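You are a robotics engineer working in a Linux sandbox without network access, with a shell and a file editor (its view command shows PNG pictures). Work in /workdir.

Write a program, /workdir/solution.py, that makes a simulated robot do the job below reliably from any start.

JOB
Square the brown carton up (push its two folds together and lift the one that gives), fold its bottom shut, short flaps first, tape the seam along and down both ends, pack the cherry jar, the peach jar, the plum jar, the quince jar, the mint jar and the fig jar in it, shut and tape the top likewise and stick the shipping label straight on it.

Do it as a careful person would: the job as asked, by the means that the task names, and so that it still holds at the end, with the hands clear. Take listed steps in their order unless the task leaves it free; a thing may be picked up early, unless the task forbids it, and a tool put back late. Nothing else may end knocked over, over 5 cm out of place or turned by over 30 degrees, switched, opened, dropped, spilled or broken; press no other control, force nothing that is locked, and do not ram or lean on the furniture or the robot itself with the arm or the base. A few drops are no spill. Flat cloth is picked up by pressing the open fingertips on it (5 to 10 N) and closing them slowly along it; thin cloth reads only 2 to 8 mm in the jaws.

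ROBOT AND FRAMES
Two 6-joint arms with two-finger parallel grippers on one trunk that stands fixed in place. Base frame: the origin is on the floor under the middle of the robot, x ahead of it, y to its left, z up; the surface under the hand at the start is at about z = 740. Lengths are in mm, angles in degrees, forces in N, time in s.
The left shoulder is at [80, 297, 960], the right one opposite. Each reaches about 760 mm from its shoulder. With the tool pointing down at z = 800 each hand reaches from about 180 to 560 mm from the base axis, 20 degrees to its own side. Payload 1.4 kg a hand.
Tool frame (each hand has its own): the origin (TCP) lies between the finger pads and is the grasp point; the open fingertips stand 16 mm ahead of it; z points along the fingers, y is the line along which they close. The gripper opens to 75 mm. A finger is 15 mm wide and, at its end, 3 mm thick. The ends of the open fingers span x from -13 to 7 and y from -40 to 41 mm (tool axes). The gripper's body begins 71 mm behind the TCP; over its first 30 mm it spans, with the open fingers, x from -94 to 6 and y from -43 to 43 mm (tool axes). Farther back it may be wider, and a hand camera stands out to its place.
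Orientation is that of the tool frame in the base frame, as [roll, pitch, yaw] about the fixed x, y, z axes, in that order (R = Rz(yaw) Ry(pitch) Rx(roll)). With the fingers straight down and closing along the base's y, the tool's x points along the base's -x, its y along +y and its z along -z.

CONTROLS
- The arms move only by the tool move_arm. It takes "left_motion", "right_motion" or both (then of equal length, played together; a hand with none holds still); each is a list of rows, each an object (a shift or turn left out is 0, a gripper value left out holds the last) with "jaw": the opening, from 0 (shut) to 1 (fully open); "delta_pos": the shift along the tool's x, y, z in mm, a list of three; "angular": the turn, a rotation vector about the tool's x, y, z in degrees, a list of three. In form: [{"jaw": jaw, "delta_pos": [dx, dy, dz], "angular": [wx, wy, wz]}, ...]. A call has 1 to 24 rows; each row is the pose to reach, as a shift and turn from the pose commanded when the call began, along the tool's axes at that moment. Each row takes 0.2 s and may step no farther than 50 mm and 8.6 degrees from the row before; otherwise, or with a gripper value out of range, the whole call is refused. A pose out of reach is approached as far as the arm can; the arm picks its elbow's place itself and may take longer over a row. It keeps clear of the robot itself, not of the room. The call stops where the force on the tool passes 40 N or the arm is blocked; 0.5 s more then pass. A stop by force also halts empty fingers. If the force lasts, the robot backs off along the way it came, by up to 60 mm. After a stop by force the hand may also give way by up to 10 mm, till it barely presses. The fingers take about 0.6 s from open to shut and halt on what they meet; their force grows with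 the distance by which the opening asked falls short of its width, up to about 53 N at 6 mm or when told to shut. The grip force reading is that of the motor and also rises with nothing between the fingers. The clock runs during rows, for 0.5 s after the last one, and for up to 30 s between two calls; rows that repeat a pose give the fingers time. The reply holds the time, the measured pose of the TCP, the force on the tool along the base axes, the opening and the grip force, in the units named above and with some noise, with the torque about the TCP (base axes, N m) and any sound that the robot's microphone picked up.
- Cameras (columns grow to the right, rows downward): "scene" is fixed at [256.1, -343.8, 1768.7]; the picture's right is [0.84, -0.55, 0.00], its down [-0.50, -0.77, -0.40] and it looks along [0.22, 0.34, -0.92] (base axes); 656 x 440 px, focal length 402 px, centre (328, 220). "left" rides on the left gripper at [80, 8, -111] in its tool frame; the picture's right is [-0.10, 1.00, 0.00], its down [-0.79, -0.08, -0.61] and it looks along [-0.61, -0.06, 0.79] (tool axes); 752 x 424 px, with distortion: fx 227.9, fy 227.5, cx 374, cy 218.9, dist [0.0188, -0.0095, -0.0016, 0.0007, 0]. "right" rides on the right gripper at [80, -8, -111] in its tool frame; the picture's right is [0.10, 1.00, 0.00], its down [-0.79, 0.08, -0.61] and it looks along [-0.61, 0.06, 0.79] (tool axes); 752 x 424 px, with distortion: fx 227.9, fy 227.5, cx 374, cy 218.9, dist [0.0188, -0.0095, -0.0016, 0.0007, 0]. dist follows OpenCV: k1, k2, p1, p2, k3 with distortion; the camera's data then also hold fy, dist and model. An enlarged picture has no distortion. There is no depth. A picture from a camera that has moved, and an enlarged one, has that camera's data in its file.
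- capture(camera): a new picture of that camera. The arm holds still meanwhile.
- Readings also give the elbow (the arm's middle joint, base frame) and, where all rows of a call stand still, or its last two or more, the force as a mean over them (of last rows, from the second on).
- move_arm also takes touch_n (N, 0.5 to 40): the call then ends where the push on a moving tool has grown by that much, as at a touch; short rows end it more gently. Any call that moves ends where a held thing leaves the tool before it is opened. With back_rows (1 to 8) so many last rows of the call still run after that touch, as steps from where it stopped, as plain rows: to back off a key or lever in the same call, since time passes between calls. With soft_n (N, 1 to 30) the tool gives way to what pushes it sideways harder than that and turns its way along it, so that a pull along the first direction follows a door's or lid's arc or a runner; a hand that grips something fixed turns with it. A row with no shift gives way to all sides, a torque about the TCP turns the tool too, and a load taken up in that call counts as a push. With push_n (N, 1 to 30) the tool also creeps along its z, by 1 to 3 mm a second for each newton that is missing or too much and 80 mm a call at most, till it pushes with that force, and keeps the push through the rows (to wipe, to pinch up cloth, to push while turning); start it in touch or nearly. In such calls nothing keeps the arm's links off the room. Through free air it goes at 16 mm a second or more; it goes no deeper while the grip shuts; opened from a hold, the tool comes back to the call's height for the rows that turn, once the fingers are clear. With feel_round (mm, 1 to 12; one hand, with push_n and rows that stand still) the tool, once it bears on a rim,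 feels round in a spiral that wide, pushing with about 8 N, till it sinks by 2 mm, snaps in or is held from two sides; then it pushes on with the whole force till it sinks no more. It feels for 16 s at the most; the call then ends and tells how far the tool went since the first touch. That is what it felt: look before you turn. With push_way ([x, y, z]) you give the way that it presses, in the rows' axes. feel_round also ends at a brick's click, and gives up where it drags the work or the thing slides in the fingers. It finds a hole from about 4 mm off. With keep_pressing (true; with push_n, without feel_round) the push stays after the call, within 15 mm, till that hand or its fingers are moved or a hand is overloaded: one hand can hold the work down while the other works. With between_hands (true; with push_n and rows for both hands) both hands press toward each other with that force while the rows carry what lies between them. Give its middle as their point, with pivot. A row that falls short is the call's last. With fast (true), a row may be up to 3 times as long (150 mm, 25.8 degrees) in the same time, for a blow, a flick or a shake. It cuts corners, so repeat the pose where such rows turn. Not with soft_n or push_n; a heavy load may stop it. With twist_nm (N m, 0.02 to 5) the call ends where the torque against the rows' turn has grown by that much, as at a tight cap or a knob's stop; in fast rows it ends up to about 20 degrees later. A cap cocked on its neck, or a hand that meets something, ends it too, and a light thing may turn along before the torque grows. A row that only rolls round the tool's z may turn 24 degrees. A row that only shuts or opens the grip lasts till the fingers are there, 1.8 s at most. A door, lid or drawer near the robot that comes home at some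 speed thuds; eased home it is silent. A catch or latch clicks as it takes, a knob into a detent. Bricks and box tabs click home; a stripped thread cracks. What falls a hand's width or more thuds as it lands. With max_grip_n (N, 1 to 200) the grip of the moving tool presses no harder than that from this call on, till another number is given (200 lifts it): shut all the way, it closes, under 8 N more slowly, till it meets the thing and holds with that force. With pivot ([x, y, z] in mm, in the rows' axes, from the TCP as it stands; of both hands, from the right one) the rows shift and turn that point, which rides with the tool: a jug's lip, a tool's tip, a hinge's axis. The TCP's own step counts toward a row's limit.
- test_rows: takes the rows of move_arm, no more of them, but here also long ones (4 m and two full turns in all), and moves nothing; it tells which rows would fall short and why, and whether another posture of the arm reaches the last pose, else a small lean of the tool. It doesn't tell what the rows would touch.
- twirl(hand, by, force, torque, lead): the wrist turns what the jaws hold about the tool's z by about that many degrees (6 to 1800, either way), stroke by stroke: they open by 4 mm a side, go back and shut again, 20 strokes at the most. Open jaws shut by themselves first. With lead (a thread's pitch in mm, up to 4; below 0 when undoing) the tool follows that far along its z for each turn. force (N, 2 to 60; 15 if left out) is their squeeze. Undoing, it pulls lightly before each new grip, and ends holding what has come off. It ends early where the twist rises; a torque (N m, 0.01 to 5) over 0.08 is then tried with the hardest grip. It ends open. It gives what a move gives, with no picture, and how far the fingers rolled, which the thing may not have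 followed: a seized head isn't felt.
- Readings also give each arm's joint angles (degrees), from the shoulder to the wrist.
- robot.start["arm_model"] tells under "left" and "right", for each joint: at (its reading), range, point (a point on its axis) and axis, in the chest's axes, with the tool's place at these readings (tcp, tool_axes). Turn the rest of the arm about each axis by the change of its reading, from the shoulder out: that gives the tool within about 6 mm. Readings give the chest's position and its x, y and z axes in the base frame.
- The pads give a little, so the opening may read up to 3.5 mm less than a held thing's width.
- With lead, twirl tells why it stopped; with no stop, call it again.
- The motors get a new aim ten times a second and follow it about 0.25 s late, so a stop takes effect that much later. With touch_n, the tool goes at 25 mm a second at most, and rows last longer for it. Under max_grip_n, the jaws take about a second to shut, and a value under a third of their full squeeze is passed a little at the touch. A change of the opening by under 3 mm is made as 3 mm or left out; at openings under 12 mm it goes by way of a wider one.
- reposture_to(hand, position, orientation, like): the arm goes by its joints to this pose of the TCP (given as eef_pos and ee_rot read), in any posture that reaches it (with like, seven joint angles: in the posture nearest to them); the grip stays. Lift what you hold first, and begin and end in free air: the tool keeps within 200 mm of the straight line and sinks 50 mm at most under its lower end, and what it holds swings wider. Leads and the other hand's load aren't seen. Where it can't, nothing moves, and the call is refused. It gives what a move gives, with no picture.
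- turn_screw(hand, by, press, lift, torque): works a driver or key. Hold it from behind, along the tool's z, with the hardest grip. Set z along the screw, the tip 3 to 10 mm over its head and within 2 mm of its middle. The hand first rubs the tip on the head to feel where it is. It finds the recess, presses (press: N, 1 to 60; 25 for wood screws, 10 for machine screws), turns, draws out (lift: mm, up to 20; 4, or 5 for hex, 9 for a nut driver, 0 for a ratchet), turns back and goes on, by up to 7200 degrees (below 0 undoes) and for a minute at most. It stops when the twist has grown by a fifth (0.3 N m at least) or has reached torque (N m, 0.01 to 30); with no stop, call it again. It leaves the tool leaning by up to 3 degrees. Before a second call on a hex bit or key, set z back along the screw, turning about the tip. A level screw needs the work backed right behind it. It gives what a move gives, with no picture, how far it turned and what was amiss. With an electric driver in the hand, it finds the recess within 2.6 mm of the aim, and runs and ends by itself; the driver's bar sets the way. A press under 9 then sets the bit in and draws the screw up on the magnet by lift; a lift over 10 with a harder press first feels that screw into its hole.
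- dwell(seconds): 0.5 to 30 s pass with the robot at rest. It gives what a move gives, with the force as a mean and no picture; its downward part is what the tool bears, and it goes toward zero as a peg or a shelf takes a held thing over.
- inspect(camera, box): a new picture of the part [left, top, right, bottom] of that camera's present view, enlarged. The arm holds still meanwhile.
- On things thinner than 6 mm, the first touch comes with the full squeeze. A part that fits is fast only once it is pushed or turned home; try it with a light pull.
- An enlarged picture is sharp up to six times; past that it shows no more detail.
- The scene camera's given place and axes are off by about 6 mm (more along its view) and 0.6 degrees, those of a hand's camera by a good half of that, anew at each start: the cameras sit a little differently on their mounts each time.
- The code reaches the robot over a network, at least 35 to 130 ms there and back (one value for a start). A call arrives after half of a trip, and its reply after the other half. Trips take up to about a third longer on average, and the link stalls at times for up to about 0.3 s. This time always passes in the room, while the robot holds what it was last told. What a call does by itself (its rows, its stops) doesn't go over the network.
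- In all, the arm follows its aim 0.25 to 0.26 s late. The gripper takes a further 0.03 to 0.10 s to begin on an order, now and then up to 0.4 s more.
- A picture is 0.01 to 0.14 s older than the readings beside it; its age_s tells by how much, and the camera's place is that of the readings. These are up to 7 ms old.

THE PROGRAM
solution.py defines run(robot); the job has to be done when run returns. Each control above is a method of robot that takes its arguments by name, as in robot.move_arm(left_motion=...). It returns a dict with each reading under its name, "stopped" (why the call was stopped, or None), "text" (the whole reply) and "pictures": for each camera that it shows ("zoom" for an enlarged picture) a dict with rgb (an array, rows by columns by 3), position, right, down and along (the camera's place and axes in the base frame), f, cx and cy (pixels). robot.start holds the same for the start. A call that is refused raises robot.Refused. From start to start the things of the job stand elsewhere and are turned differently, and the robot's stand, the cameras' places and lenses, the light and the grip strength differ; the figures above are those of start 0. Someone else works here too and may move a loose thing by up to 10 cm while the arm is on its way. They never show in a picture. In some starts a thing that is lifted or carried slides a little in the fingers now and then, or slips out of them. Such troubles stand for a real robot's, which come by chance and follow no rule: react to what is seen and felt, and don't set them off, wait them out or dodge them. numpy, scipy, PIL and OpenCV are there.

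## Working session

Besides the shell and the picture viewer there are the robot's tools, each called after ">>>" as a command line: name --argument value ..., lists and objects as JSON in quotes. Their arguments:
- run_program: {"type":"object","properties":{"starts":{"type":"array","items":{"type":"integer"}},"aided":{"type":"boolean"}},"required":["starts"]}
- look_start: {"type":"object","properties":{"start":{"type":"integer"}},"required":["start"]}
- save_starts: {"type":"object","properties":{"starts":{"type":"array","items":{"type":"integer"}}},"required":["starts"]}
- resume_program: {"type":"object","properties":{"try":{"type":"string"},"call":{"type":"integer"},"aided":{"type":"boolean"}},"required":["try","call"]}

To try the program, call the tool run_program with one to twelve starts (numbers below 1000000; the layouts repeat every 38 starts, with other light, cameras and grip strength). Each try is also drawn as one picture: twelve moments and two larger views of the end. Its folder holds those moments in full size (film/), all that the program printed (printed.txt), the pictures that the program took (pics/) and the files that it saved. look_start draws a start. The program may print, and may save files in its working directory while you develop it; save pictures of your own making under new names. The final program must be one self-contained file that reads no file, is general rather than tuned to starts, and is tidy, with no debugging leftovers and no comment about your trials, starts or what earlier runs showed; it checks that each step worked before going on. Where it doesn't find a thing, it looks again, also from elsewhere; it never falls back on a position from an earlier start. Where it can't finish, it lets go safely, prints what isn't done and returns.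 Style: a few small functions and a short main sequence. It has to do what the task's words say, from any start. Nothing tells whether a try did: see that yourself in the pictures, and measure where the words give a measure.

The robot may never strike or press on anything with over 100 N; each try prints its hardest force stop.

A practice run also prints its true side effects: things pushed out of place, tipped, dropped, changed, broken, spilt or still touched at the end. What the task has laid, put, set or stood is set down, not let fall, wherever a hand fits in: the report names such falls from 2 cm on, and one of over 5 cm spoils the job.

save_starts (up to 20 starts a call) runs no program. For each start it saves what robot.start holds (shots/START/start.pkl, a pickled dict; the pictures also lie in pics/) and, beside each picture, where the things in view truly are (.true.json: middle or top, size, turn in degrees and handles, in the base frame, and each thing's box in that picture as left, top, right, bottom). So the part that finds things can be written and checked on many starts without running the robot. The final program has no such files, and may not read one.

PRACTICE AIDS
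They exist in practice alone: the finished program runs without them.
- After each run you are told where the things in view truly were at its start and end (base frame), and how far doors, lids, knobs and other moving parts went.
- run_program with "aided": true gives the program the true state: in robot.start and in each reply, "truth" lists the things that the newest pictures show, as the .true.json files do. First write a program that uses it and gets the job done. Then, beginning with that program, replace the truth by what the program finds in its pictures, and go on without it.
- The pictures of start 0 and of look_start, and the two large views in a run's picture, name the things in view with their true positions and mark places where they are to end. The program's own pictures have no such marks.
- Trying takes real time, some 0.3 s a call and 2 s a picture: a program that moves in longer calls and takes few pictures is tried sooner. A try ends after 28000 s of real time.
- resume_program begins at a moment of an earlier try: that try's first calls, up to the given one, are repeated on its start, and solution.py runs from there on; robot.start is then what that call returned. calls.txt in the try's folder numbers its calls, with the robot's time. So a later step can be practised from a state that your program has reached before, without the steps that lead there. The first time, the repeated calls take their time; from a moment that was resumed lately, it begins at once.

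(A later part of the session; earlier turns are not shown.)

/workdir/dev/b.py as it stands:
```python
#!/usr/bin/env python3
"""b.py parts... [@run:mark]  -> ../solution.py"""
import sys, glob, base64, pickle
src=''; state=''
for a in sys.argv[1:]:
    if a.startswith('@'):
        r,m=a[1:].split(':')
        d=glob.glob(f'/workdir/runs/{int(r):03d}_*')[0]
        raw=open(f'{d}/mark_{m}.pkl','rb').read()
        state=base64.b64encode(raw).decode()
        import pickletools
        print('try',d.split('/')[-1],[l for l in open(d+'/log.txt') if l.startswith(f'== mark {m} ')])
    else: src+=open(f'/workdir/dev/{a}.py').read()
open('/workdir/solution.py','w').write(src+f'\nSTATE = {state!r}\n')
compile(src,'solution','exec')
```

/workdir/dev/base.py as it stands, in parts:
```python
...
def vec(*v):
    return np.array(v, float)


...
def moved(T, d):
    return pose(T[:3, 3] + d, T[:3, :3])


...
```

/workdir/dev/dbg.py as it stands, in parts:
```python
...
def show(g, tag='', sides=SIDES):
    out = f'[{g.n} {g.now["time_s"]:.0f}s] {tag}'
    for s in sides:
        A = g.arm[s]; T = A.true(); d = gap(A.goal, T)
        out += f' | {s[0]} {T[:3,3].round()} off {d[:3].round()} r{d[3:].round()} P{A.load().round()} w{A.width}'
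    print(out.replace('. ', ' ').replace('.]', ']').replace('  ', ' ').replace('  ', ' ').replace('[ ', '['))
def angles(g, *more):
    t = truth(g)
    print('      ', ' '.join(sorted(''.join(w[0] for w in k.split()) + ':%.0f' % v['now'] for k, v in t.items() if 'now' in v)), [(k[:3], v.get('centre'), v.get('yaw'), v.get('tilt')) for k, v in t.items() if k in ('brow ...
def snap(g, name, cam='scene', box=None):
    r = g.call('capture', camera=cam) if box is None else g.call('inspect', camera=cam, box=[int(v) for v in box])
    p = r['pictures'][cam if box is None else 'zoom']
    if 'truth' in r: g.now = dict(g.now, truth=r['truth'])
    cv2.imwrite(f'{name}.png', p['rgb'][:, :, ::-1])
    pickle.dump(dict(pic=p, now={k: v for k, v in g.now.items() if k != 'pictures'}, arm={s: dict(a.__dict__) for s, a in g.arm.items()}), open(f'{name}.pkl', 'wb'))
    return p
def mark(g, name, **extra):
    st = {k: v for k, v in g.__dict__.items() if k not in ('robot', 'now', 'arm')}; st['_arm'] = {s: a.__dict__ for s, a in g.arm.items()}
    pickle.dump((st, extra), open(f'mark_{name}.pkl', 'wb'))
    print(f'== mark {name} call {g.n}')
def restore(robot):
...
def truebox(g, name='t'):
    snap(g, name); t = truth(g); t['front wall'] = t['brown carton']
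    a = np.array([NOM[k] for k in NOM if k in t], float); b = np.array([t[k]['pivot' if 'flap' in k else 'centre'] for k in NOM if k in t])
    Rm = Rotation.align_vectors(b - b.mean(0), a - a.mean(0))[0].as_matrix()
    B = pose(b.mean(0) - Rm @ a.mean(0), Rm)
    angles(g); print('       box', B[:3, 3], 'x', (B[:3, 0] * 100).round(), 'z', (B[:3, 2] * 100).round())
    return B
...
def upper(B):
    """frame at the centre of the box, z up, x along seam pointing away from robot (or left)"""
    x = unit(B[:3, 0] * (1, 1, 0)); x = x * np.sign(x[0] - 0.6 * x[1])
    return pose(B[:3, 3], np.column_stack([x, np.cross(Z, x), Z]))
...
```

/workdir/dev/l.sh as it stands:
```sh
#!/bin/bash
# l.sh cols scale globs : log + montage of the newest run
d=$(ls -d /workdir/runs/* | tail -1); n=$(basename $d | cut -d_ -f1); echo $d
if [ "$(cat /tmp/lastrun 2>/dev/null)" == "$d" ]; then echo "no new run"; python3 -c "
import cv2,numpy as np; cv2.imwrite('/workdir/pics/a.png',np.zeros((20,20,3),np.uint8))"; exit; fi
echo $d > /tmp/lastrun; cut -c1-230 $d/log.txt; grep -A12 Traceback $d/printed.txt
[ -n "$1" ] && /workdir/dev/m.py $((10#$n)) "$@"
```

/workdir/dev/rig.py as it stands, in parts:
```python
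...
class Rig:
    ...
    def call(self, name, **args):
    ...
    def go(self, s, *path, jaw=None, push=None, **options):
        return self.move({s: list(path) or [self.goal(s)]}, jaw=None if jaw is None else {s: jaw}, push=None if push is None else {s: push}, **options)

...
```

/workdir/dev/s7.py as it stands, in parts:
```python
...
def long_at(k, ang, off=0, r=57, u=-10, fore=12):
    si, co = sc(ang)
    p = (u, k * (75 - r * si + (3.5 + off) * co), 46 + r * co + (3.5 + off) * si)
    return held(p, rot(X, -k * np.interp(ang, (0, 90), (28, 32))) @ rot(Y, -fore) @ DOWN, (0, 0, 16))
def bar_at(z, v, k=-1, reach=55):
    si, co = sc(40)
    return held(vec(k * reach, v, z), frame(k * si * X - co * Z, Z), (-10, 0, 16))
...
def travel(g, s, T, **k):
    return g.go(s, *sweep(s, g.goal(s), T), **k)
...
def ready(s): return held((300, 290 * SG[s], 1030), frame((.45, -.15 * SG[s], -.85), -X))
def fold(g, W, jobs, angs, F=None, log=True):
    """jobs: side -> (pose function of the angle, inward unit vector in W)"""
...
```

```bash
cd /workdir/dev; cat s4.py s5.py s6.py e9.py e10.py e14.py; cat dbg.py
```

```text
L, R = SIDES
HALF = vec(113.5, 78.5, 121.3)
def held(p, Rm, local=(0, 0, 16)):
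    return pose(np.asarray(p, float) - Rm @ vec(*local), Rm)
def sc(deg):
    return np.sin(np.radians(deg)), np.cos(np.radians(deg))
def rested(B, half=HALF):
    return moved(B, (0, 0, TABLE - B[2, 3] + np.abs(B[2, :3]) @ half))
def stand(g, B, end, yaw, skew=45):
    def grip(e, back=0):
        F = pose((0, 76.5, -46), rot(X, e))
        Rm = rot(Y, skew) @ frame(Z, -X)
        return F @ pose(vec(-20, 0, -42) - back * Rm[:, 2], Rm)
    g.move({R: [moved(B @ grip(40, 60), (0, 0, 30)), moved(B @ grip(28, 65), (0, 0, -25))]}, jaw={R: 75}); show(g)
    g.go(R, moved(B @ grip(25), (0, 0, -8)), step=12); g.go(R, B @ grip(25), jaw=0, hold=3); show(g, 'pinch'); snap(g, 'p0'); angles(g)
    def stage(s, yaw, e):
        return rested(pose(B[:3, 3] + s * (end - B[:3, 3]), rot(Z, yaw) @ rot(B[:3, 0], 90 * s) @ B[:3, :3])) @ grip(e)
    g.go(R, *[stage(s, 0, 25 - 25 * s) for s in np.linspace(.1, .5, 5)], step=15); show(g, 'half'); snap(g, 'p1'); angles(g)
    g.go(R, *[stage(s, 0, 25 - 25 * s) for s in np.linspace(.6, 1, 5)], step=15); show(g, 'up'); truebox(g, 'p2')
    g.go(R, *[moved(stage(1, yaw * s, 0), (0, 0, 3)) for s in np.linspace(.1, 1, 10)], stage(1, yaw, 0), step=15); show(g); truebox(g, 'p3')
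    g.grip(R, 30); g.shift(R, -60 * g.goal(R)[:3, 2])

SG = {L: 1, R: -1}
def ready(s): return held((330, 190 * SG[s], 1040), frame((.55, -.25 * SG[s], -.8), -X))
def carry(g, W, W2, axis_side):
    """pinch the long flap on the given side of W and take the box to W2"""
    def grip(up): return held((0, 76.5 * axis_side, 121 - 30 + up), frame((np.sin(np.radians(35)) * -axis_side * 0 + .45, 0, -.9), -X), (0, 0, 0))
    G = lambda up: held((0, -76.5, 88 + up), frame((.6, 0, -.8), -X), (0, 0, 0))
    g.go(R, W @ G(70), jaw=40); g.go(R, W @ G(0), step=15); g.grip(R, 0); show(g, 'pinch')
    g.go(R, *[moved(between(W, W2, s), (0, 0, 4)) @ G(0) for s in np.linspace(0, 1, 8)], W2 @ G(0), step=15)
    g.grip(R, 30); g.shift(R, (0, 0, 65))
def longs(g, W, u=-10):
    def tipat(s, ang, off=0, r=57):
        si, co = sc(ang)
        p = (u, SG[s] * (75 - r * si + (3.5 + off) * co), 46 + r * co + (3.5 + off) * si)
        return W @ held(p, rot(X, -SG[s] * np.interp(ang, (0, 90), (28, 32))) @ rot(Y, -12) @ DOWN, (0, 0, 16))
    def both(angs, F=0, **k):
        si, co = sc(angs[-1])
        g.move({s: [tipat(s, a, **k) for a in angs] for s in SIDES}, step=10, push={s: W[:3, :3] @ vec(0, -SG[s] * co, -si) * F for s in SIDES})
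    g.move({s: [moved(tipat(s, 0, off=25), (0, 0, 50)), tipat(s, 0, off=15)] for s in SIDES}, jaw={L: 0, R: 0}); show(g)
    both([0])
    for a in (15, 30, 45, 60, 75, 90):
        both([a - 7, a], 9); show(g, a); snap(g, f'f{a}'); angles(g)
        if np.linalg.norm(g.arm[L].load()) > 22: return
    g.call('dwell', seconds=10)
    both([75, 60, 45], 0); both([40], 0, off=30)
    g.move({s: ready(s) for s in SIDES})

GRIP = pose((0, 0, 0), DOWN)
ROLLER = vec(232, -33, 8)
def take_gun(g, G):
    """G: frame on the handle at the height of the grip, x toward the roller"""
    g.go(R, G @ pose((0, 0, 110)) @ GRIP, jaw=60); g.go(R, G @ GRIP, step=15); show(g, 'at gun', [R]); g.grip(R, 0); show(g, 'held', [R]); print(g.arm[R].lag())
    g.go(R, G @ pose((0, 0, 80)) @ GRIP, step=10); show(g, 'lifted', [R]); print(g.arm[R].lag()); snapat(g, 'lifted', at(G, (100, 0, 80)), 170)
def gun_at(W, u, z, e, v=0):
    """TCP pose that puts the roller's middle at (u, v, z) of W with the handle raised by e from the near side."""
    si, co = sc(e)
    h = vec(-co, 0, si)
    return W @ held((u, v, z), np.column_stack([-h, np.cross(Y, h), -Y]), ROLLER) @ GRIP
def astride(W, ang, u, off=0, r=53, tilt=20):
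    si, co = sc(ang)
    return W @ held((u, 0, 46 + r * co + (3.5 + off) * si), rot(Y, -tilt) @ DOWN, (-3, 0, 16)), 2 * (75 - r * si + 3.5 * co)
def press_seam(g, W, u):
    T, w = astride(W, 53, u)
    g.go(L, moved(T, (0, 0, 50)), moved(T, (0, 0, 10)), jaw=w)
    for a in (53, 65, 78, 90):
        T, w = astride(W, a, u)
        g.go(L, T, jaw=w, push=(0, 0, -(a - 45) * .45), step=6)
    show(g, 'pressed')
GRIP2 = pose((50, 0, 0), DOWN @ rot(Z, 180))
def gun_at(W, u, z, e, v=0):
    si, co = sc(e)
    h = vec(-co, 0, si)
    return W @ held((u, v, z), np.column_stack([-h, np.cross(Y, h), -Y]), ROLLER) @ GRIP2
def sweep(s, A, B, n=12):
    a, b = joints(s, A), joints(s, B)
    return [chain(s, a + (b - a) * k / n)[2] for k in range(1, n + 1)]
def regrip(g, G):
    up = lambda z: G @ pose((0, 0, z))
    g.arm[R].burden = (2.0, vec(-115, 10, -8))
    g.go(R, up(80) @ GRIP); g.go(R, up(10) @ GRIP, step=15); g.go(R, up(-1) @ GRIP, step=4); show(g, 'down', [R])
    g.arm[R].burden = (0, vec(0, 0, 0))
    g.grip(R, 50); g.go(R, up(90) @ GRIP)
    g.go(R, *sweep(R, g.goal(R), up(90) @ GRIP2)); snap(g, 'r0'); print(truth(g).get('red tape gun'), at(G, (93.7, 19, 0)))
    g.go(R, up(0) @ GRIP2, step=15); g.grip(R, 0); show(g, 'held', [R])
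    g.arm[R].burden = (2.0, vec(65, -10, -8)); g.arm[R].spot = at(inv(GRIP2), ROLLER)
    g.go(R, up(130) @ GRIP2, step=15)
def side_hold(W, u, up=0): return W @ held((u, 55, 49.5 + up), rot(X, -35) @ rot(Y, -15) @ DOWN)
def hug(s, beta, off=0, ax=44, ay=7):
    """A hand's pose with the fingertips on the middle of a long wall; the wrist stands off toward beta (0 up, -90 near)."""
    si, co = sc(ax)
    Rm = rot(Y, beta) @ frame(-SG[s] * co * Y - si * Z, -X) @ rot(Y, -ay)
    return held(vec(0, SG[s] * (78.5 + 2 + off), 0), Rm, (5, 0, 16))
def corners(lo, hi): return np.array([(x, y, z) for x in (lo[0], hi[0]) for y in (lo[1], hi[1]) for z in (lo[2], hi[2])], float)
def tumble(g, W, W1, W2, size, beta, tag):
    def grounded(B, up): return moved(B, (0, 0, TABLE - min(at(B, size)[:, 2]) + up))
    def both(Bs, F, off=0, **k):
        g.move({s: [B @ hug(s, beta[s], off=off) for B in Bs] for s in SIDES}, push={s: -SG[s] * F * Bs[-1][:3, 1] for s in SIDES}, **k)
    for s in SIDES: g.arm[s].spot = vec(5, 0, 16)
    g.move({s: sweep(s, g.goal(s), moved(W @ hug(s, beta[s], off=40), (0, 0, 90))) for s in SIDES}, jaw={L: 0, R: 0})
    both([W], 0, 30); both([W], 0, 3, step=10); show(g, 'near'); both([W] * 4, 15); show(g, 'hug'); snap(g, tag + '0'); angles(g)
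    both([grounded(W, 4), grounded(W1, 4)], 15, step=15); show(g, 'slid')
    path = [grounded(between(W1, W2, s) @ pose((0, 0, 0), rot(Y, 90 * s)), 10 * np.sin(np.pi * s) ** .5) for s in np.linspace(.05, 1, 20).clip(0, 1 - 1e-9)]
    both(path[:10], 15, step=15); show(g, 'half'); truebox(g, tag + '1'); print(path[9][:3, 3])
    both(path[10:], 15, step=15); show(g, 'done'); truebox(g, tag + '2'); print(path[-1][:3, 3])
    both([path[-1]] * 4, 0); both([path[-1]], 0, 35, step=10)
    g.move({s: moved(g.goal(s), (0, 0, 70)) for s in SIDES})
    truebox(g, tag + '3')
    return pose(path[-1][:3, 3], W2[:3, :3])
def run(robot):
    g, ex = restore(robot); W = ex['W']; A = g.arm[R]
    W = upper(truebox(g, 'b0'))
    def look(n, u=0, z=50, pic=True):
        if pic: snap(g, 'c' + n, L)
        t = truth(g).get('red tape gun', {})
        print(n, 'roller', at(inv(W) @ g.tcp(R), A.spot), 'P', W[:3, :3].T @ A.load(), 'lag', A.lag(), t.get('centre'), t.get('yaw'), t.get('tilt'))
        if pic: angles(g)
    P = lambda u, z: W[:3, :3] @ vec(u, 0, z)
    A.burden = (4.5, at(inv(GRIP2), (125, 15, 8)))
    g.go(R, gun_at(W, -105, 64.5, 75), push=P(0, -5), step=10); look('t0', pic=False)
    g.go(R, gun_at(W, -113, 64.5, 55), push=P(0, -2), step=8); look('t1', pic=False)
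    g.go(R, gun_at(W, -128, 64, 48), gun_at(W, -136, 50, 42), gun_at(W, -136, 30, 42), push=P(0, 0), step=8); look('t2')
    g.go(R, gun_at(W, -128.5, 30, 42), push=P(3, 0), step=5); look('t3')
    for z in (18, 6, -6, -18):
        g.go(R, gun_at(W, -128.5, z, 42), step=5); look(f'z{z}', pic=z in (6, -18))
    for e in (47, 52, 57, 62, 67):
        g.go(R, gun_at(W, -128.5, -18, e), step=5); look(f'e{e}', pic=e in (52, 62))
    for d in (20, 60):
        g.go(R, gun_at(W, -128.5 - d, -18 + d * .5, 65), push=P(0, 0), step=10); look(f'd{d}', pic=d in (60,))
    g.go(R, gun_at(W, -170, 110, 70), gun_at(W, -60, 130, 70, -120), step=20); look('w', 0)
    g.go(L, side_hold(W, -50, 40), push=(0, 0, 0)); g.go(L, ready(L)); snap(g, 'z'); angles(g)
    mark(g, 'taped', W=W)
def run(robot):
    g, ex = restore(robot); W = ex['W']
    W = tumble(g, W, W, pose((395, -10, 0), rot(Z, -8)), corners((-113.5, -78, -121.3), (113.5, 78, 50)), {L: -62, R: -40}, 'p')
    mark(g, 'quarter', W=W)
    W = tumble(g, W, pose((460, -10, 0), rot(Z, -5)), pose((400, 0, 0)), corners((-121.3, -78, -113.5), (50, 78, 113.5)), {L: -55, R: -48}, 'q')
    g.move({s: sweep(s, g.goal(s), ready(s)) for s in SIDES})
    mark(g, 'upright', W=W)
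def long_at2(k, ang, u, lean, fore, spin, off=0, r=57):
    si, co = sc(ang)
    p = (u, k * (75 - r * si + (3.5 + off) * co), 46 + r * co + (3.5 + off) * si)
    return held(p, rot(X, -k * lean) @ rot(Y, -fore) @ rot(Z, spin) @ DOWN, (0, 0, 16))
def run(robot):
    g, ex = restore(robot); W = ex['W']
    for u, lean, fore, spin in ((-40, 30, 12, 0), (-80, 30, 12, 0), (-80, 30, 30, 0), (-80, 20, 45, 0), (-50, 20, 45, 0), (-50, 40, 30, 0), (-80, 45, 12, 0), (-60, 30, 30, -40), (-60, 30, 30, 40)):
        P = [moved(W @ long_at2(-1, 0, u, lean, fore, spin, 25), (0, 0, 60)), W @ long_at2(-1, 0, u, lean, fore, spin, 15), W @ long_at2(-1, 20, u, lean, fore, spin), W @ long_at2(-1, 45, u, lean, fore, spin)]
        print(u, lean, fore, spin, round(min(margin(L, T) for T in P)), probe(g, L, *P))

import pickle, base64, json
np.set_printoptions(precision=1, suppress=True, linewidth=200)
def truth(g):
    return {t['name'].replace('brown carton ', ''): t for t in g.now.get('truth', [])}
def show(g, tag='', sides=SIDES):
    out = f'[{g.n} {g.now["time_s"]:.0f}s] {tag}'
    for s in sides:
        A = g.arm[s]; T = A.true(); d = gap(A.goal, T)
        out += f' | {s[0]} {T[:3,3].round()} off {d[:3].round()} r{d[3:].round()} P{A.load().round()} w{A.width}'
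    print(out.replace('. ', ' ').replace('.]', ']').replace('  ', ' ').replace('  ', ' ').replace('[ ', '['))
def angles(g, *more):
    t = truth(g)
    print('      ', ' '.join(sorted(''.join(w[0] for w in k.split()) + ':%.0f' % v['now'] for k, v in t.items() if 'now' in v)), [(k[:3], v.get('centre'), v.get('yaw'), v.get('tilt')) for k, v in t.items() if k in ('brown carton',) + more])
def snap(g, name, cam='scene', box=None):
    r = g.call('capture', camera=cam) if box is None else g.call('inspect', camera=cam, box=[int(v) for v in box])
    p = r['pictures'][cam if box is None else 'zoom']
    if 'truth' in r: g.now = dict(g.now, truth=r['truth'])
    cv2.imwrite(f'{name}.png', p['rgb'][:, :, ::-1])
    pickle.dump(dict(pic=p, now={k: v for k, v in g.now.items() if k != 'pictures'}, arm={s: dict(a.__dict__) for s, a in g.arm.items()}), open(f'{name}.pkl', 'wb'))
    return p
def mark(g, name, **extra):
    st = {k: v for k, v in g.__dict__.items() if k not in ('robot', 'now', 'arm')}; st['_arm'] = {s: a.__dict__ for s, a in g.arm.items()}
    pickle.dump((st, extra), open(f'mark_{name}.pkl', 'wb'))
    print(f'== mark {name} call {g.n}')
def restore(robot):
    g = Rig(robot)
    if not STATE: g.scene0 = {k: v for k, v in robot.start['pictures']['scene'].items() if k != 'rgb'}
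    if STATE:
        st, extra = pickle.loads(base64.b64decode(STATE))
        for s, d in st.pop('_arm').items(): g.arm[s].__dict__.update(d)
        g.__dict__.update(st)
        return g, extra
    for k, (p, f) in CAL.items():
        if np.linalg.norm(g.scene0['position'] - p) < 3:
            for s in SIDES: g.arm[s].fault = np.array(f[s]); g.arm[s].goal = g.arm[s].true()
    return g, {}

import builtins
_log = []
def print(*a):
    _log.append(' '.join(str(x) for x in a))
    with open('log.txt', 'a') as f: f.write(_log[-1] + '\n')
def proj(p, P):
    d = np.asarray(P, float) - p['position']
    return np.stack([p['cx'] + p['f'] * (d @ p['right']) / (d @ p['along']), p['cy'] + p['f'] * (d @ p['down']) / (d @ p['along'])], -1)
def snapat(g, name, P, r, sc=None):
    sc = sc or g.scene0
    u, v = proj(sc, P); h = r * sc['f'] / np.linalg.norm(P - sc['position'])
    return snap(g, name, 'scene', [max(0, u - 1.49 * h), max(0, v - h), min(655, u + 1.49 * h), min(439, v + h)])

NOM = {'left wall': (111.5,0,0), 'right wall': (-111.5,0,0), 'front wall': (0,-76.5,0), 'back wall': (0,76.5,0)}
for _w in list(NOM):
    for _e, _s in (('top', 1), ('bottom', -1)):
        NOM[_w.split()[0] + f' {_e} flap'] = NOM[_w][:2] + (_s * (42 if _w[0] in 'lr' else 46),)
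def truebox(g, name='t'):
    snap(g, name); t = truth(g); t['front wall'] = t['brown carton']
    a = np.array([NOM[k] for k in NOM if k in t], float); b = np.array([t[k]['pivot' if 'flap' in k else 'centre'] for k in NOM if k in t])
    Rm = Rotation.align_vectors(b - b.mean(0), a - a.mean(0))[0].as_matrix()
    B = pose(b.mean(0) - Rm @ a.mean(0), Rm)
    angles(g); print('       box', B[:3, 3], 'x', (B[:3, 0] * 100).round(), 'z', (B[:3, 2] * 100).round())
    return B
def sync(g, s):
    A = g.arm[s]; T = A.reading
    r = g.call('reposture_to', hand=s, position=T[:3, 3].tolist(), orientation=Rotation.from_matrix(T[:3, :3]).as_euler('xyz', degrees=True).tolist())
    A.told = T; A.q = joints(s, T); A.drift = np.zeros(6); A.push = np.zeros(3); A.goal = A.true()
    print('sync', s, gap(T, A.reading))
def resync(g):
    for s in SIDES:
        g.arm[s].read(g.robot.start); sync(g, s)
def upper(B):
    """frame at the centre of the box, z up, x along seam pointing away from robot (or left)"""
    x = unit(B[:3, 0] * (1, 1, 0)); x = x * np.sign(x[0] - 0.6 * x[1])
    return pose(B[:3, 3], np.column_stack([x, np.cross(Z, x), Z]))
def probe(g, s, *Ts):
    rows = [inv(g.arm[s].told) @ T for T in Ts]
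    r = g.call('test_rows', **{s + '_motion': [{'delta_pos': D[:3, 3].tolist(), 'angular': rotvec(D[:3, :3]).tolist()} for D in rows]})
    return r['text'].replace('\n', ' ')[:200]
```

```bash
cd /workdir/dev; cat s1.py s2.py fast.py t4.py m.py; ls ../runs | tail -8; cat ../runs/048*/log.txt | cut -c1-200 | tail -30
```

```text
L, R = SIDES
def held(p, Rm, local=(0, 0, 16)):
    return pose(np.asarray(p, float) - Rm @ vec(*local), Rm)
def sc(deg):
    return np.sin(np.radians(deg)), np.cos(np.radians(deg))

def square(g, x0, yl, yl2):
    RL = lambda t: rot(X,-t)@rot(Y,-5)@DOWN
    RR = lambda t: rot(X,t)@rot(Y,-20)@DOWN
    def stop(y, z=744, t=34): return held((x0, y, z), RL(t))
    def hook(y, z, t): return held((x0, y, z), RR(t), (0, -22.5, 16))
    def corner(th, y, t, deep):
        s, c = sc(th)
        return hook(y-220-150*c-3*s, 743+(150+8)*s-deep, t)
    def both(l, r, f, down, **o): return g.move({L:l, R:r}, push={L:(0,-f*.6,-down),R:(0,f,0)}, **o)
    def shove(y, z, t): return held((x0, y, z), RR(t))
    def arc(th, t, deep):
        s, c = sc(th)
        return shove(yl+6-220-150*c-3*s-4, 743+150*s-deep, t)
    g.move({L: stop(yl+9, 860, 32), R: shove(yl-380, 860, 5)}, jaw={L:0,R:0})
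    g.move({L: stop(yl+9, 741, 32), R: shove(yl-380, 742, 5)}, step=15); show(g)
    l0 = stop(yl+9, 740, 32)
    both(l0, shove(yl-368, 742, 5), 8, 10, step=3); show(g,'in')
    both(l0, shove(yl-365, 790, 5), 10, 10, step=8); show(g,'lift')
    both([l0]*3, [shove(yl-362, 792, 8)]*3, 25, 15); show(g,'load'); snap(g,'a0'); angles(g)
    both(l0, shove(yl-360, 796, 20), 25, 15, swing=3); show(g,'pop'); snap(g,'a0'); angles(g)
    both(l0, shove(yl-358, 800, 30), 25, 15, swing=3); show(g,'pop'); snap(g,'a1'); angles(g)
    both(l0, [arc(a, 30, 3) for a in (26,30,35,40)], 6, 8); show(g,40); snap(g,'a2'); angles(g)
    both(l0, [arc(a, 30, 3+(a-40)*.2) for a in range(45,86,5)], 3, 6); show(g,85); snap(g,'a2b'); angles(g)
    both(l0, [arc(a, 30, 3+(a-40)*.2) for a in range(75,24,-10)]+[moved(arc(25,25,0),(0,-20,0)), moved(arc(25,20,0),(0,-20,40))], 0, 3); show(g,25); snap(g,'a2c'); angles(g)
    g.go(R, moved(corner(25, yl+6, 24, 0),(0,-20,35)), jaw=45)
    g.go(R, moved(corner(25, yl+6, 24, 0),(0,-20,-10)), corner(25, yl+6, 24, 8)); show(g,'V')
    both([stop(yl+9, 740, 32)], [corner(30+10*k, yl+6, 24, 8+k) for k in range(0,7)], 3, 0, step=12); show(g,90); snap(g,'a2d'); angles(g)
    both([stop(yl+9, 745, 34), stop(yl2+3, 745, 34)], [corner(90, yl+6, 24, 14), corner(90, yl2, 24, 14)], 3, 0, step=12); show(g,90); snap(g,'a3'); angles(g)
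    mark(g,'d0')
    def press(th, t):
        s, c = sc(th)
        return held((x0, yl2-220-150*c+42, 746+150*s), RR(t), (0, 24, 16))
    g.go(R, press(93, 20), push=(0,2,-10), step=5); show(g,'press'); snap(g,'a4'); angles(g)
    g.go(L, moved(g.goal(L),(0,30,5)), stop(yl2+130, 900), stop(yl2+160, 960), push=(0,0,0)); snap(g,'a5'); angles(g)
    g.go(R, *[press(a, 20-(a-90)*.4) for a in range(95,151,5)], step=8); show(g,150); snap(g,'a6'); angles(g)
    mark(g,'d60')
    g.go(R, *[press(a, 20-(a-90)*.4) for a in range(145,99,-5)], step=8, push=(0,0,-6)); show(g,100); snap(g,'a7'); angles(g)
    g.go(R, press(92, 19), moved(press(90, 19),(0,0,10)),  moved(press(90, 19),(0,-10,60)), step=8, push=(0,0,0))
L, R = SIDES
def held(p, Rm, local=(0, 0, 16)):
    return pose(np.asarray(p, float) - Rm @ vec(*local), Rm)
def sc(deg):
    return np.sin(np.radians(deg)), np.cos(np.radians(deg))
def lying(C):
    return C @ pose((0, 0, 78.5), np.column_stack([Y, Z, X]))
def rested(B):
    corners = at(B, [(i * 113, j * 78.5, k * 121.3) for i in (-1, 1) for j in (-1, 1) for k in (-1, 1)])
    return moved(B, (0, 0, TABLE - corners[:, 2].min()))

def square(g, C, shift, goal):
    """C: frame on the table under the front wall's middle, x along the tube toward its top, y toward the left fold."""
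    E = 42
    skew = lambda e: rot(Y, e) @ rot(Z, 22) @ frame(X, -Y)
    Rr = skew(E)
    way = lambda *v: C[:3, :3] @ vec(*v)
    def stop(y, z, t=32): return C @ held((-15, y, z), rot(X, -t) @ DOWN)
    def hook(x, z, jaw=22): return C @ held((x, -150, z), Rr, (7, jaw / 2, 16))
    def flap(th, dy=0, e=E):
        s, c = sc(th)
        return C @ held(vec(-46, dy - 150 * c, 5.3 + 150 * s) + rot(Y, e) @ vec(-48, 0, 0), skew(e))
    hold = lambda z: C @ held((0, 20, z), rot(X, -25) @ rot(Y, -10) @ DOWN)
    g.move({L: hold(120), R: hook(-135, 120)}, jaw={L: 0, R: 22})
    g.move({L: hold(10), R: hook(-135, 3.5)}, push={L: (0, 0, -5)}, step=20); g.go(L, push=(0, 0, -15)); show(g)
    g.go(R, hook(-114, 3.5), step=5); show(g, 'at'); snap(g, 'a0', R)
    g.go(R, hook(-114, 17), hook(-100, 26), hook(-88, 34), step=4); show(g, 'in'); snap(g, 'a1', R)
    g.go(R, flap(2), jaw=0, step=3, hold=2); show(g, 'pinch'); snap(g, 'a2'); angles(g)
    mark(g, 'pinch')
    g.go(L, hold(40), stop(119, 30), stop(119, 0), push=(0, 0, 0), step=15); g.go(L, push=(0, 0, -8))
    g.go(R, flap(2, 6), push=way(0, 6, 0), step=3)
    g.go(R, *[flap(a, 6) for a in range(5, 31, 3)]); show(g, 30); snap(g, 'a3'); angles(g)
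    g.go(R, *[flap(a, 6) for a in range(35, 91, 5)], push=way(0, 3, 0)); show(g, 90); snap(g, 'a4'); angles(g)
    g.move({L: [stop(119, 5), stop(113 + shift, 5)], R: [flap(90, 6), flap(90, shift)]}, push={L: way(0, -3, 0)}, step=12); show(g, 'over'); snap(g, 'a5'); angles(g)
    g.go(R, flap(95, shift), push=way(0, 2, -8), step=4)
    g.go(L, stop(143 + shift, 10), stop(240 + shift, 160), stop(270 + shift, 190), push=(0, 0, 0)); snap(g, 'a6'); angles(g)
    g.go(R, *[flap(a, shift) for a in range(100, 151, 5)], push=(0, 0, -5)); show(g, 150); snap(g, 'a7'); angles(g)
    g.go(R, *[flap(a, shift) for a in range(145, 89, -5)], push=(0, 0, 0)); show(g, 90); truebox(g, 'a8')
    mark(g, 'square')
    B0 = lying(C @ pose((0, shift, 0)))
    grip = lambda e: inv(B0) @ flap(90, shift, e)
    def stage(s, yaw, e):
        return rested(pose(B0[:3, 3] + s * (goal[:3, 3] - B0[:3, 3]), rot(Z, yaw) @ rot(C[:3, 1], 90 * s) @ B0[:3, :3])) @ grip(e)
    g.go(R, *[stage(s, 0, E - (E + 12) * s) for s in np.linspace(.1, 1, 10)], step=15); show(g, 'up'); truebox(g, 'a9')
    g.go(R, *[moved(stage(1, -110 * s, -12 + 12 * s), (0, 0, 3)) for s in np.linspace(.1, 1, 10)], stage(1, -110, 3), step=15); truebox(g, 'b0')
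    g.grip(R, 30); g.shift(R, (0, 0, 50))
for f in 'base rig s4 s5 s6'.split(): exec(open('/workdir/dev/'+f+'.py').read())
np.set_printoptions(precision=0, suppress=True, linewidth=220)
import math
def ikq(T,s):
    sg=1 if s=='left' else -1
    wx=-44*T[0,0]-166.3*T[0,2]+T[0,3]-60; wy=-44*T[1,0]-166.3*T[1,2]+T[1,3]-300*sg; wz=-44*T[2,0]-166.3*T[2,2]+T[2,3]-960
    rr=math.hypot(wx,wy); c,sn=wx/rr,wy/rr
    zx=c*T[0,2]+sn*T[1,2]; zy=-sn*T[0,2]+c*T[1,2]; zz=T[2,2]; xx=c*T[0,0]+sn*T[1,0]
    n=math.hypot(zx,zz)+1e-9; ux,uz=zx/n,zz/n
    r,h=rr-74*ux-20,wz-74*uz; fore=252.24; cc=(r*r+h*h-264**2-fore**2)/(2*264*fore)
    if cc>1: return -15-(cc-1)*100,(wx+60,wy+300*sg,wz+960)
    b=math.acos(max(cc,-1)); q2=math.degrees(math.atan2(r,h)-math.atan2(fore*math.sin(b),264+fore*cc)); q3=math.degrees(b)+13.76
    pitch=math.degrees(math.atan2(-ux,-uz)); lean=math.degrees(math.asin(max(-1,min(1,zy)))); q4=(pitch-q2-q3+360)%360-180
    roll=math.degrees(math.acos(max(-1,min(1,xx*uz-T[2,0]*ux))))
    return min(88-abs(q4),175-q3,(q3-28)/1.5,82-abs(lean),118-roll,q2+88,118-q2),(wx+60,wy+300*sg,wz+960)
def mg(T,s):
    m,w=ikq(T,s)
    return min(m,max(w[0]-175,w[2]-975)/3)
import sys
exec(open('../solution.py').read())
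class Fake:
    def __init__(s):
        s.start=pickle.load(open('../shots/37/start.pkl','rb'))
    def move_arm(s,**k): return dict(s.start,text='left_',stopped=None)
    def dwell(s,**k): return dict(s.start,text='',stopped=None)
def snap(*a,**k): pass
import collections
def truth(g): return collections.defaultdict(dict)
resync=sync=snapat=mark=angles=show=snap
def truebox(*a): return FAKEB
FAKEB=eval(sys.argv[1]) if len(sys.argv)>1 else pose((400, 0, 861.3), rot(Z, 160) @ rot(X, 180))
print=lambda *a: None if '!!' in str(a[0]) else builtins.print(*a)
_o=Arm.order
def order(self,T,p):
    r=_o(self,T,p); m=margin(self.side,r); w=at(r,(-44,0,-166))
    if (m<6 or (w[0]<190 and abs(w[1])<200)) and np.random.rand()<.3: print(self.side,T[:3,3].round(),'margin',round(m),joints(self.side,r).round(),w.round())
    return r
Arm.order=order
run(Fake())
#!/usr/bin/env python3
"""m.py run cols scale names... -> pics/a.png"""
import sys,glob,cv2,numpy as np,os
a=sys.argv[1].split('_'); d=sorted(glob.glob(f'/workdir/runs/{int(a[0]):03d}_*'+(f'start{a[1]}' if a[1:] else '')))[0]; cols=int(sys.argv[2]); sc=float(sys.argv[3])
fs=[]
for n in sys.argv[4:]: fs+=sorted(glob.glob(f'{d}/{n}.png'))
ims=[]
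for f in fs:
    im=cv2.imread(f); im=cv2.resize(im,None,fx=sc,fy=sc,interpolation=cv2.INTER_AREA if sc<1 else cv2.INTER_CUBIC)
    cv2.putText(im,os.path.basename(f)[:-4],(4,16),0,0.55,(0,255,255),2); ims.append(im)
h=max(i.shape[0] for i in ims); w=max(i.shape[1] for i in ims)
rows=(len(ims)+cols-1)//cols
out=np.zeros((rows*h,cols*w,3),np.uint8)
for k,i in enumerate(ims): out[k//cols*h:k//cols*h+i.shape[0],k%cols*w:k%cols*w+i.shape[1]]=i
cv2.imwrite('/workdir/pics/a.png',out); print(out.shape)
041_start37
042_start37
043_start37
044_start37
045_start37
046_start37
047_start37
048_start37
-40 30 12 0 33 left hand would fall short: row 1, 2, 3, 4 (row 1: the arm would meet the other arm; short by 36.0 mm and 9.0 degrees; another posture of the arm reaches the last pose)
-80 30 12 0 35 every row is in reach
-80 30 30 0 40 every row is in reach
-80 20 45 0 28 every row is in reach
-50 20 45 0 34 every row is in reach
-50 40 30 0 42 every row is in reach
-80 45 12 0 39 every row is in reach
-60 30 30 -40 39 every row is in reach
-60 30 30 40 45 every row is in reach
```

```bash
cd /workdir/dev; cat > e15.py <<'EOF'
def run(robot):
    g, ex = restore(robot); W = ex['W']
    la = lambda a, off=0: long_at(-1, a, off, u=-70, fore=30)
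    travel(g, L, moved(W @ la(0, 25), (0, 0, 70))); g.go(L, W @ la(0, 15), W @ la(0), step=15); snap(g, 'b2')
    job = {L: (la, Y)}; F = {L: 3}
    fold(g, W, job, (10, 20, 30, 40), F); show(g, 40); snap(g, 'b3'); angles(g)
    mark(g, 'l40', W=W, F=F)
    g.go(R, W @ bar_at(70, 22), W @ bar_at(130, 22, reach=30), push=(0, 0, 0), step=12); g.arm[R].spot = vec(0, 0, 12); snap(g, 'b3b'); angles(g); travel(g, R, ready(R)); snap(g, 'b4'); angles(g)
    fold(g, W, job, (50, 60, 70, 80, 90), F); show(g, 90); snap(g, 'b5'); angles(g)
    g.call('dwell', seconds=10); g.go(L, *[W @ la(a) for a in (75, 60, 45)], W @ la(40, 30), push=(0, 0, 0), step=12); travel(g, L, ready(L))
    W = upper(truebox(g, 'b6')); mark(g, 'long1', W=W)
EOF
./b.py base rig calv dbg s4 s5 s6 s7 e15 @47:bar
```

```text
try 047_start37 ['== mark bar call 385\n']
```

>>> resume_program --try "047_start37" --call 385 --aided true

```text
start 37: the program ran to its end; ended at 872 s after 22 calls; force stops 0; side effects: none; picture: runs/049_start37/film.png
truly, at the start (base frame, mm): brown carton middle [440.0, 110.0, 742.0], turned -90.0 degrees; cherry jar middle [634.0, 268.0, 770.0], turned 34.0 degrees; brown carton inside top [400.0, 110.0, 818.0], turned -90.0 degrees; peach jar middle [479.0, 336.0, 770.0], turned -90.0 degrees; plum jar middle [425.0, 478.0, 770.0], turned -170.0 degrees; quince jar middle [345.0, 316.0, 770.0], turned 68.0 degrees; mint jar middle [628.0, 180.0, 770.0], turned 109.0 degrees; fig jar middle [629.0, 368.0, 770.0], turned 34.0 degrees; shipping label middle [525.0, -390.0, 815.0], turned -90.0 degrees; brown carton back bottom flap middle [356.0, -40.0, 751.0], turned to 0.0 degrees (shut 90.0, open 0.0); brown carton right bottom flap middle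 [360.0, -75.0, 744.0], turned to -0.0 degrees (shut 90.0, open 0.0); brown carton left bottom flap middle [360.0, 145.0, 748.0], turned to 0.0 degrees (shut 90.0, open 0.0); brown carton front bottom flap middle [356.0, 110.0, 742.0], turned to 0.0 degrees (shut 90.0, open 0.0); brown carton back wall middle [440.0, -40.0, 751.0], turned to 178.0 degrees (shut 90.0, open 0.0); brown carton right wall middle [440.0, -75.0, 744.0], turned to 2.0 degrees (shut 90.0, open 0.0); brown carton left wall middle [440.0, 145.0, 748.0], turned to 2.0 degrees (shut 90.0, open 0.0)
truly, at the end (base frame, mm): brown carton middle [480.0, 30.0, 787.0], turned -70.0 degrees; cherry jar middle [394.0, -78.0, 778.0], turned 120.0 degrees; peach jar middle [443.0, 16.0, 774.0], turned 166.0 degrees; plum jar middle [372.0, -12.0, 774.0], turned -115.0 degrees; quince jar middle [470.0, -50.0, 778.0], turned -63.0 degrees; shipping label middle [525.0, -390.0, 815.0], turned -90.0 degrees; red tape gun middle [384.0, -338.0, 769.0], turned -69.0 degrees; brown carton left top flap middle [383.0, 72.0, 831.0], turned to 86.8 degrees (shut 90.0, open 0.0); brown carton left wall middle [370.0, 108.0, 787.0], turned to 89.7 degrees (shut 90.0, open 0.0); brown carton right top flap middle [434.0, -67.0, 831.0], turned to 87.2 degrees (shut 90.0, open 0.0); brown carton back top flap middle [364.0, -14.0, 857.0], turned to 51.0 degrees (shut 90.0, open 0.0); brown carton right wall middle [447.0, -102.0, 787.0], turned to 89.7 degrees (shut 90.0, open 0.0); brown carton front top flap middle [480.0, 29.0, 871.0], turned to 1.1 degrees (shut 90.0, open 0.0); brown carton back wall middle [336.0, -24.0, 787.0], turned to 90.3 degrees (shut 90.0, open 0.0); label feeder middle [551.0, -390.0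, 777.0], turned -90.0 degrees; brown carton right bottom flap middle [434.0, -67.0, 745.0], turned to 89.7 degrees (shut 90.0, open 0.0)
truly, parts that move: brown carton back bottom flap turns from 90 (shut) to 0 (open) degrees: 0 at the start, 0 to 90 on the way, 90 at the end; brown carton right bottom flap turns from 90 (shut) to 0 (open) degrees: -0 at the start, -0 to 89.7 on the way, 89.7 at the end; brown carton left bottom flap turns from 90 (shut) to 0 (open) degrees: 0 at the start, 0 to 89.7 on the way, 89.7 at the end; brown carton front bottom flap turns from 90 (shut) to 0 (open) degrees: 0 at the start, 0 to 90 on the way, 90 at the end; brown carton back wall turns from 90 (shut) to 0 (open) degrees: 178 at the start, 90.3 to 178 on the way, 90.3 at the end; brown carton right wall turns from 90 (shut) to 0 (open) degrees: 2 at the start, 2 to 89.7 on the way, 89.7 at the end; brown carton left wall turns from 90 (shut) to 0 (open) degrees: 2 at the start, 2 to 89.7 on the way, 89.7 at the end; brown carton left top flap turns from 90 (shut) to 0 (open) degrees: 86.5 at the start, 85.5 to 90 on the way, 86.8 at the end
```

```bash
cd /workdir/dev; ./l.sh 3 0.8 'b*'
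```

```text
/workdir/runs/049_start37
10 {'l': (3, 3, 3)}
20 {'l': (4.1, 6, 6)}
30 {'l': (6.4, 3, 5)}
40 {'l': (7.8, 1, 5)}
[392 840s] 40 | l [329 52 888] off [-3 -4 -3] r[-1 1 -1] P[8 1 -7] w0.0 | r [404 62 848] off [-1 4 -3] r[0 0 -1] P[-0 -1 -4] w0.0
       bbf:90 btf:38 bw:90 fbf:90 ftf:1 ltf:88 lw:90 rbf:90 rtf:92 rw:90 [('bro', [479.0, 30.0, 787.0], -69.0, 90)]
== mark l40 call 393
       bbf:90 btf:39 bw:90 fbf:90 ftf:1 ltf:86 lw:90 rtf:86 rw:90 [('bro', [479.0, 30.0, 787.0], -69.0, 90)]
       bbf:90 btf:39 bw:90 fbf:90 ftf:1 ltf:86 lw:90 rbf:90 rtf:86 rw:90 [('bro', [479.0, 30.0, 787.0], -69.0, 90)]
50 {'l': (8.3, 0, 3)}
60 {'l': (8.3, -1, 3)}
70 {'l': (7.9, -1, 3)}
80 {'l': (7.3, -1, 3)}
90 {'l': (6.7, 0, 4)}
[402 854s] 90 | l [351 60 848] off [-2 -5 -0] r[-1 1 -2] P[5 0 -10] w0.0 | r [290 -297 1042] off [-3 -4 -2] r[-1 0 0] P[-2 -1 2] w0.0
       bbf:90 btf:90 bw:90 fbf:90 ftf:1 ltf:90 lw:90 rbf:90 rtf:90 rw:90 [('bro', [480.0, 30.0, 787.0], -70.0, 90)]
       btf:51 bw:90 ftf:1 ltf:87 lw:90 rbf:90 rtf:87 rw:90 [('bro', [480.0, 30.0, 787.0], -70.0, 90)]
       box [408.3   2.9 787.1] x [-35.  94.  -0.] z [ -0.   0. 100.]
== mark long1 call 407
(704, 1575, 3)
```

View /workdir/pics/a.png

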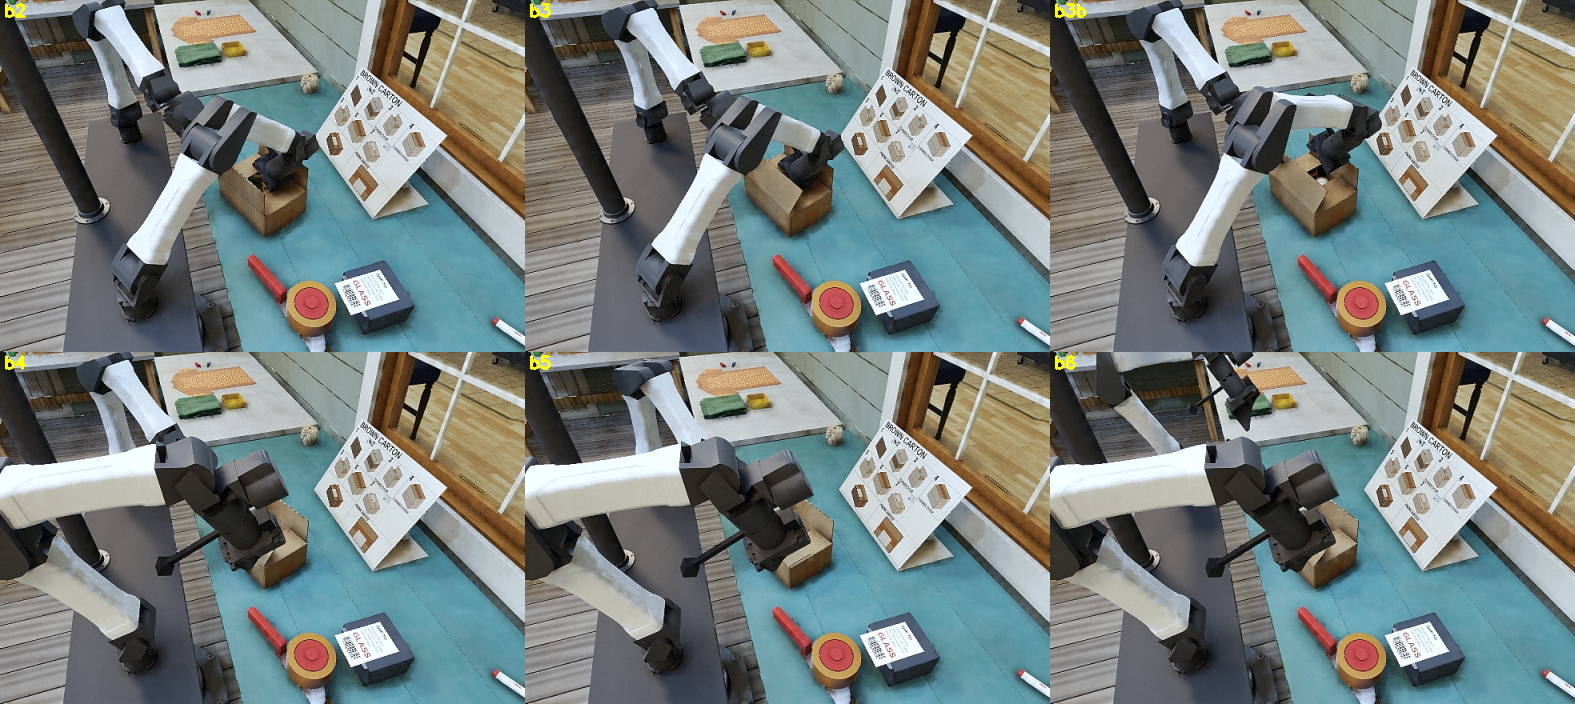

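```bash
cd /workdir/dev
cat ../runs/037*/solution.py 2>/dev/null | sed -n '/^def run/,/^STATE/p' | cut -c1-260 | head -40; ls ../runs/037*/ | head -30;  cat ../runs/038*/solution.py 2>/dev/null | sed -n '/^def run/,/^STATE/p' | cut -c1-260 | head -40
```

```text
def run(robot):
    g, ex = restore(robot); W = ex['W']; A = g.arm[R]
    def look(n, u=0, z=50, pic=True):
        if pic: snapat(g, n, at(W, (u, 0, z)), 130); snap(g, 'c' + n, L)
        t = truth(g).get('red tape gun', {})
        print(n, 'roller', at(inv(W) @ g.tcp(R), A.spot), 'P', W[:3, :3].T @ A.load(), 'lag', A.lag(), t.get('centre'), t.get('yaw'), t.get('tilt'))
        if pic: angles(g)
    P = lambda u, z: W[:3, :3] @ vec(u, 0, z)
    g.go(R, gun_at(W, 128, 0, 95), push=P(-5, 0), step=4); look('t1', pic=False)
    g.go(R, gun_at(W, 128, 25, 95), gun_at(W, 128, 50, 95), push=P(-5, 2), step=8); look('t3', pic=False)
    g.go(R, gun_at(W, 126, 72, 92), push=P(-1, 3), step=5); look('t4', pic=False)
    g.go(R, gun_at(W, 100, 68, 88), push=P(-3, 0), step=5); look('t5', 80)
    g.go(R, gun_at(W, 100, 63, 85), push=P(-2, -6), step=5); look('t6', pic=False)
    g.go(R, gun_at(W, 50, 63, 85), push=P(-3, -8), step=8); look('t7', 50)
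    g.go(L, moved(g.goal(L), (0, 0, 25)), push=(0, 0, 0), step=8); look('t8', 0)
    g.go(L, side_hold(W, -50, 40), jaw=0); g.go(L, side_hold(W, -50), push=(0, 0, -15), step=8)
    g.go(R, gun_at(W, -20, 63, 85), step=10); look('t9', 0)
    mark(g, 'top', W=W)
    for e in (100, 110, 120, 128, 136):
        g.go(R, gun_at(W, -20, 63, e), push=P(-2, -5), step=10); look(f'e{e}', pic=e in (120, 136))
    g.go(R, gun_at(W, -20, 130, 110), push=P(0, 0), step=10); look('v', 0)
    g.go(R, gun_at(W, -60, 150, 70, -120), step=20); look('w', 0)

STATE = 'gASVxQwAAAAAAAB9lCiMAW6US5SMBnNjZW5lMJR9lCiMCHBvc2l0aW9ulIwWbnVtcHkuX2NvcmUubXVsdGlhcnJheZSMDF9yZWNvbnN0cnVjdJSTlIwFbnVtcHmUjAduZGFycmF5lJOUSwCFlEMBYpSHlFKUKEsBSwOFlGgIjAVkdHlwZZSTlIwCZjiUiYiHlFKUKEsDjAE8lE5OTkr/////Sv////9LAHSUYolDGGZmZmZmpmhAMzMzMzO
calls.txt
ce120.pkl
ce120.png
ce136.pkl
ce136.png
ct5.pkl
ct5.png
ct7.pkl
ct7.png
ct8.pkl
ct8.png
ct9.pkl
ct9.png
cv.pkl
cv.png
cw.pkl
cw.png
e120.pkl
e120.png
e136.pkl
e136.png
film
film.png
log.txt
mark_top.pkl
pics
printed.txt
solution.py
t5.pkl
t5.png
def run(robot):
    g, ex = restore(robot); W = ex['W']; A = g.arm[R]
    W = upper(truebox(g, 'b0'))
    def look(n, u=0, z=50, pic=True):
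        if pic: snap(g, 'c' + n, L)
        t = truth(g).get('red tape gun', {})
        print(n, 'roller', at(inv(W) @ g.tcp(R), A.spot), 'P', W[:3, :3].T @ A.load(), 'lag', A.lag(), t.get('centre'), t.get('yaw'), t.get('tilt'))
        if pic: angles(g)
    P = lambda u, z: W[:3, :3] @ vec(u, 0, z)
    g.go(R, gun_at(W, -105, 64.5, 80), push=P(0, -7), step=10); look('t0')
    g.go(R, gun_at(W, -113, 64.5, 72), push=P(0, -3), step=5); look('t1', pic=False)
    g.go(R, gun_at(W, -126, 60, 68), gun_at(W, -131, 45, 65), push=P(0, 0), step=5); look('t2')
    g.go(R, gun_at(W, -128.5, 42, 65), push=P(4, 0), step=5); look('t3')
    for z in (30, 18, 6, -6, -18):
        g.go(R, gun_at(W, -128.5, z, 65), step=5); look(f'z{z}', pic=z in (18, -6, -18))
    mark(g, 'end', W=W)
    for d in (15, 30, 45, 60, 80, 100, 120):
        g.go(R, gun_at(W, -128.5 - min(d, 25), -18 + d, 70), push=P(0, 0), step=10); look(f'd{d}', pic=d in (30, 120))
    g.go(R, gun_at(W, -60, 150, 70, -120), step=20); look('w', 0)

STATE = 'gASV5wwAAAAAAAB9lCiMAW6US6aMBnNjZW5lMJR9lCiMCHBvc2l0aW9ulIwWbnVtcHkuX2NvcmUubXVsdGlhcnJheZSMDF9yZWNvbnN0cnVjdJSTlIwFbnVtcHmUjAduZGFycmF5lJOUSwCFlEMBYpSHlFKUKEsBSwOFlGgIjAVkdHlwZZSTlIwCZjiUiYiHlFKUKEsDjAE8lE5OTkr/////Sv////9LAHSUYolDGGZmZmZmpmhAMzMzMzO
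```

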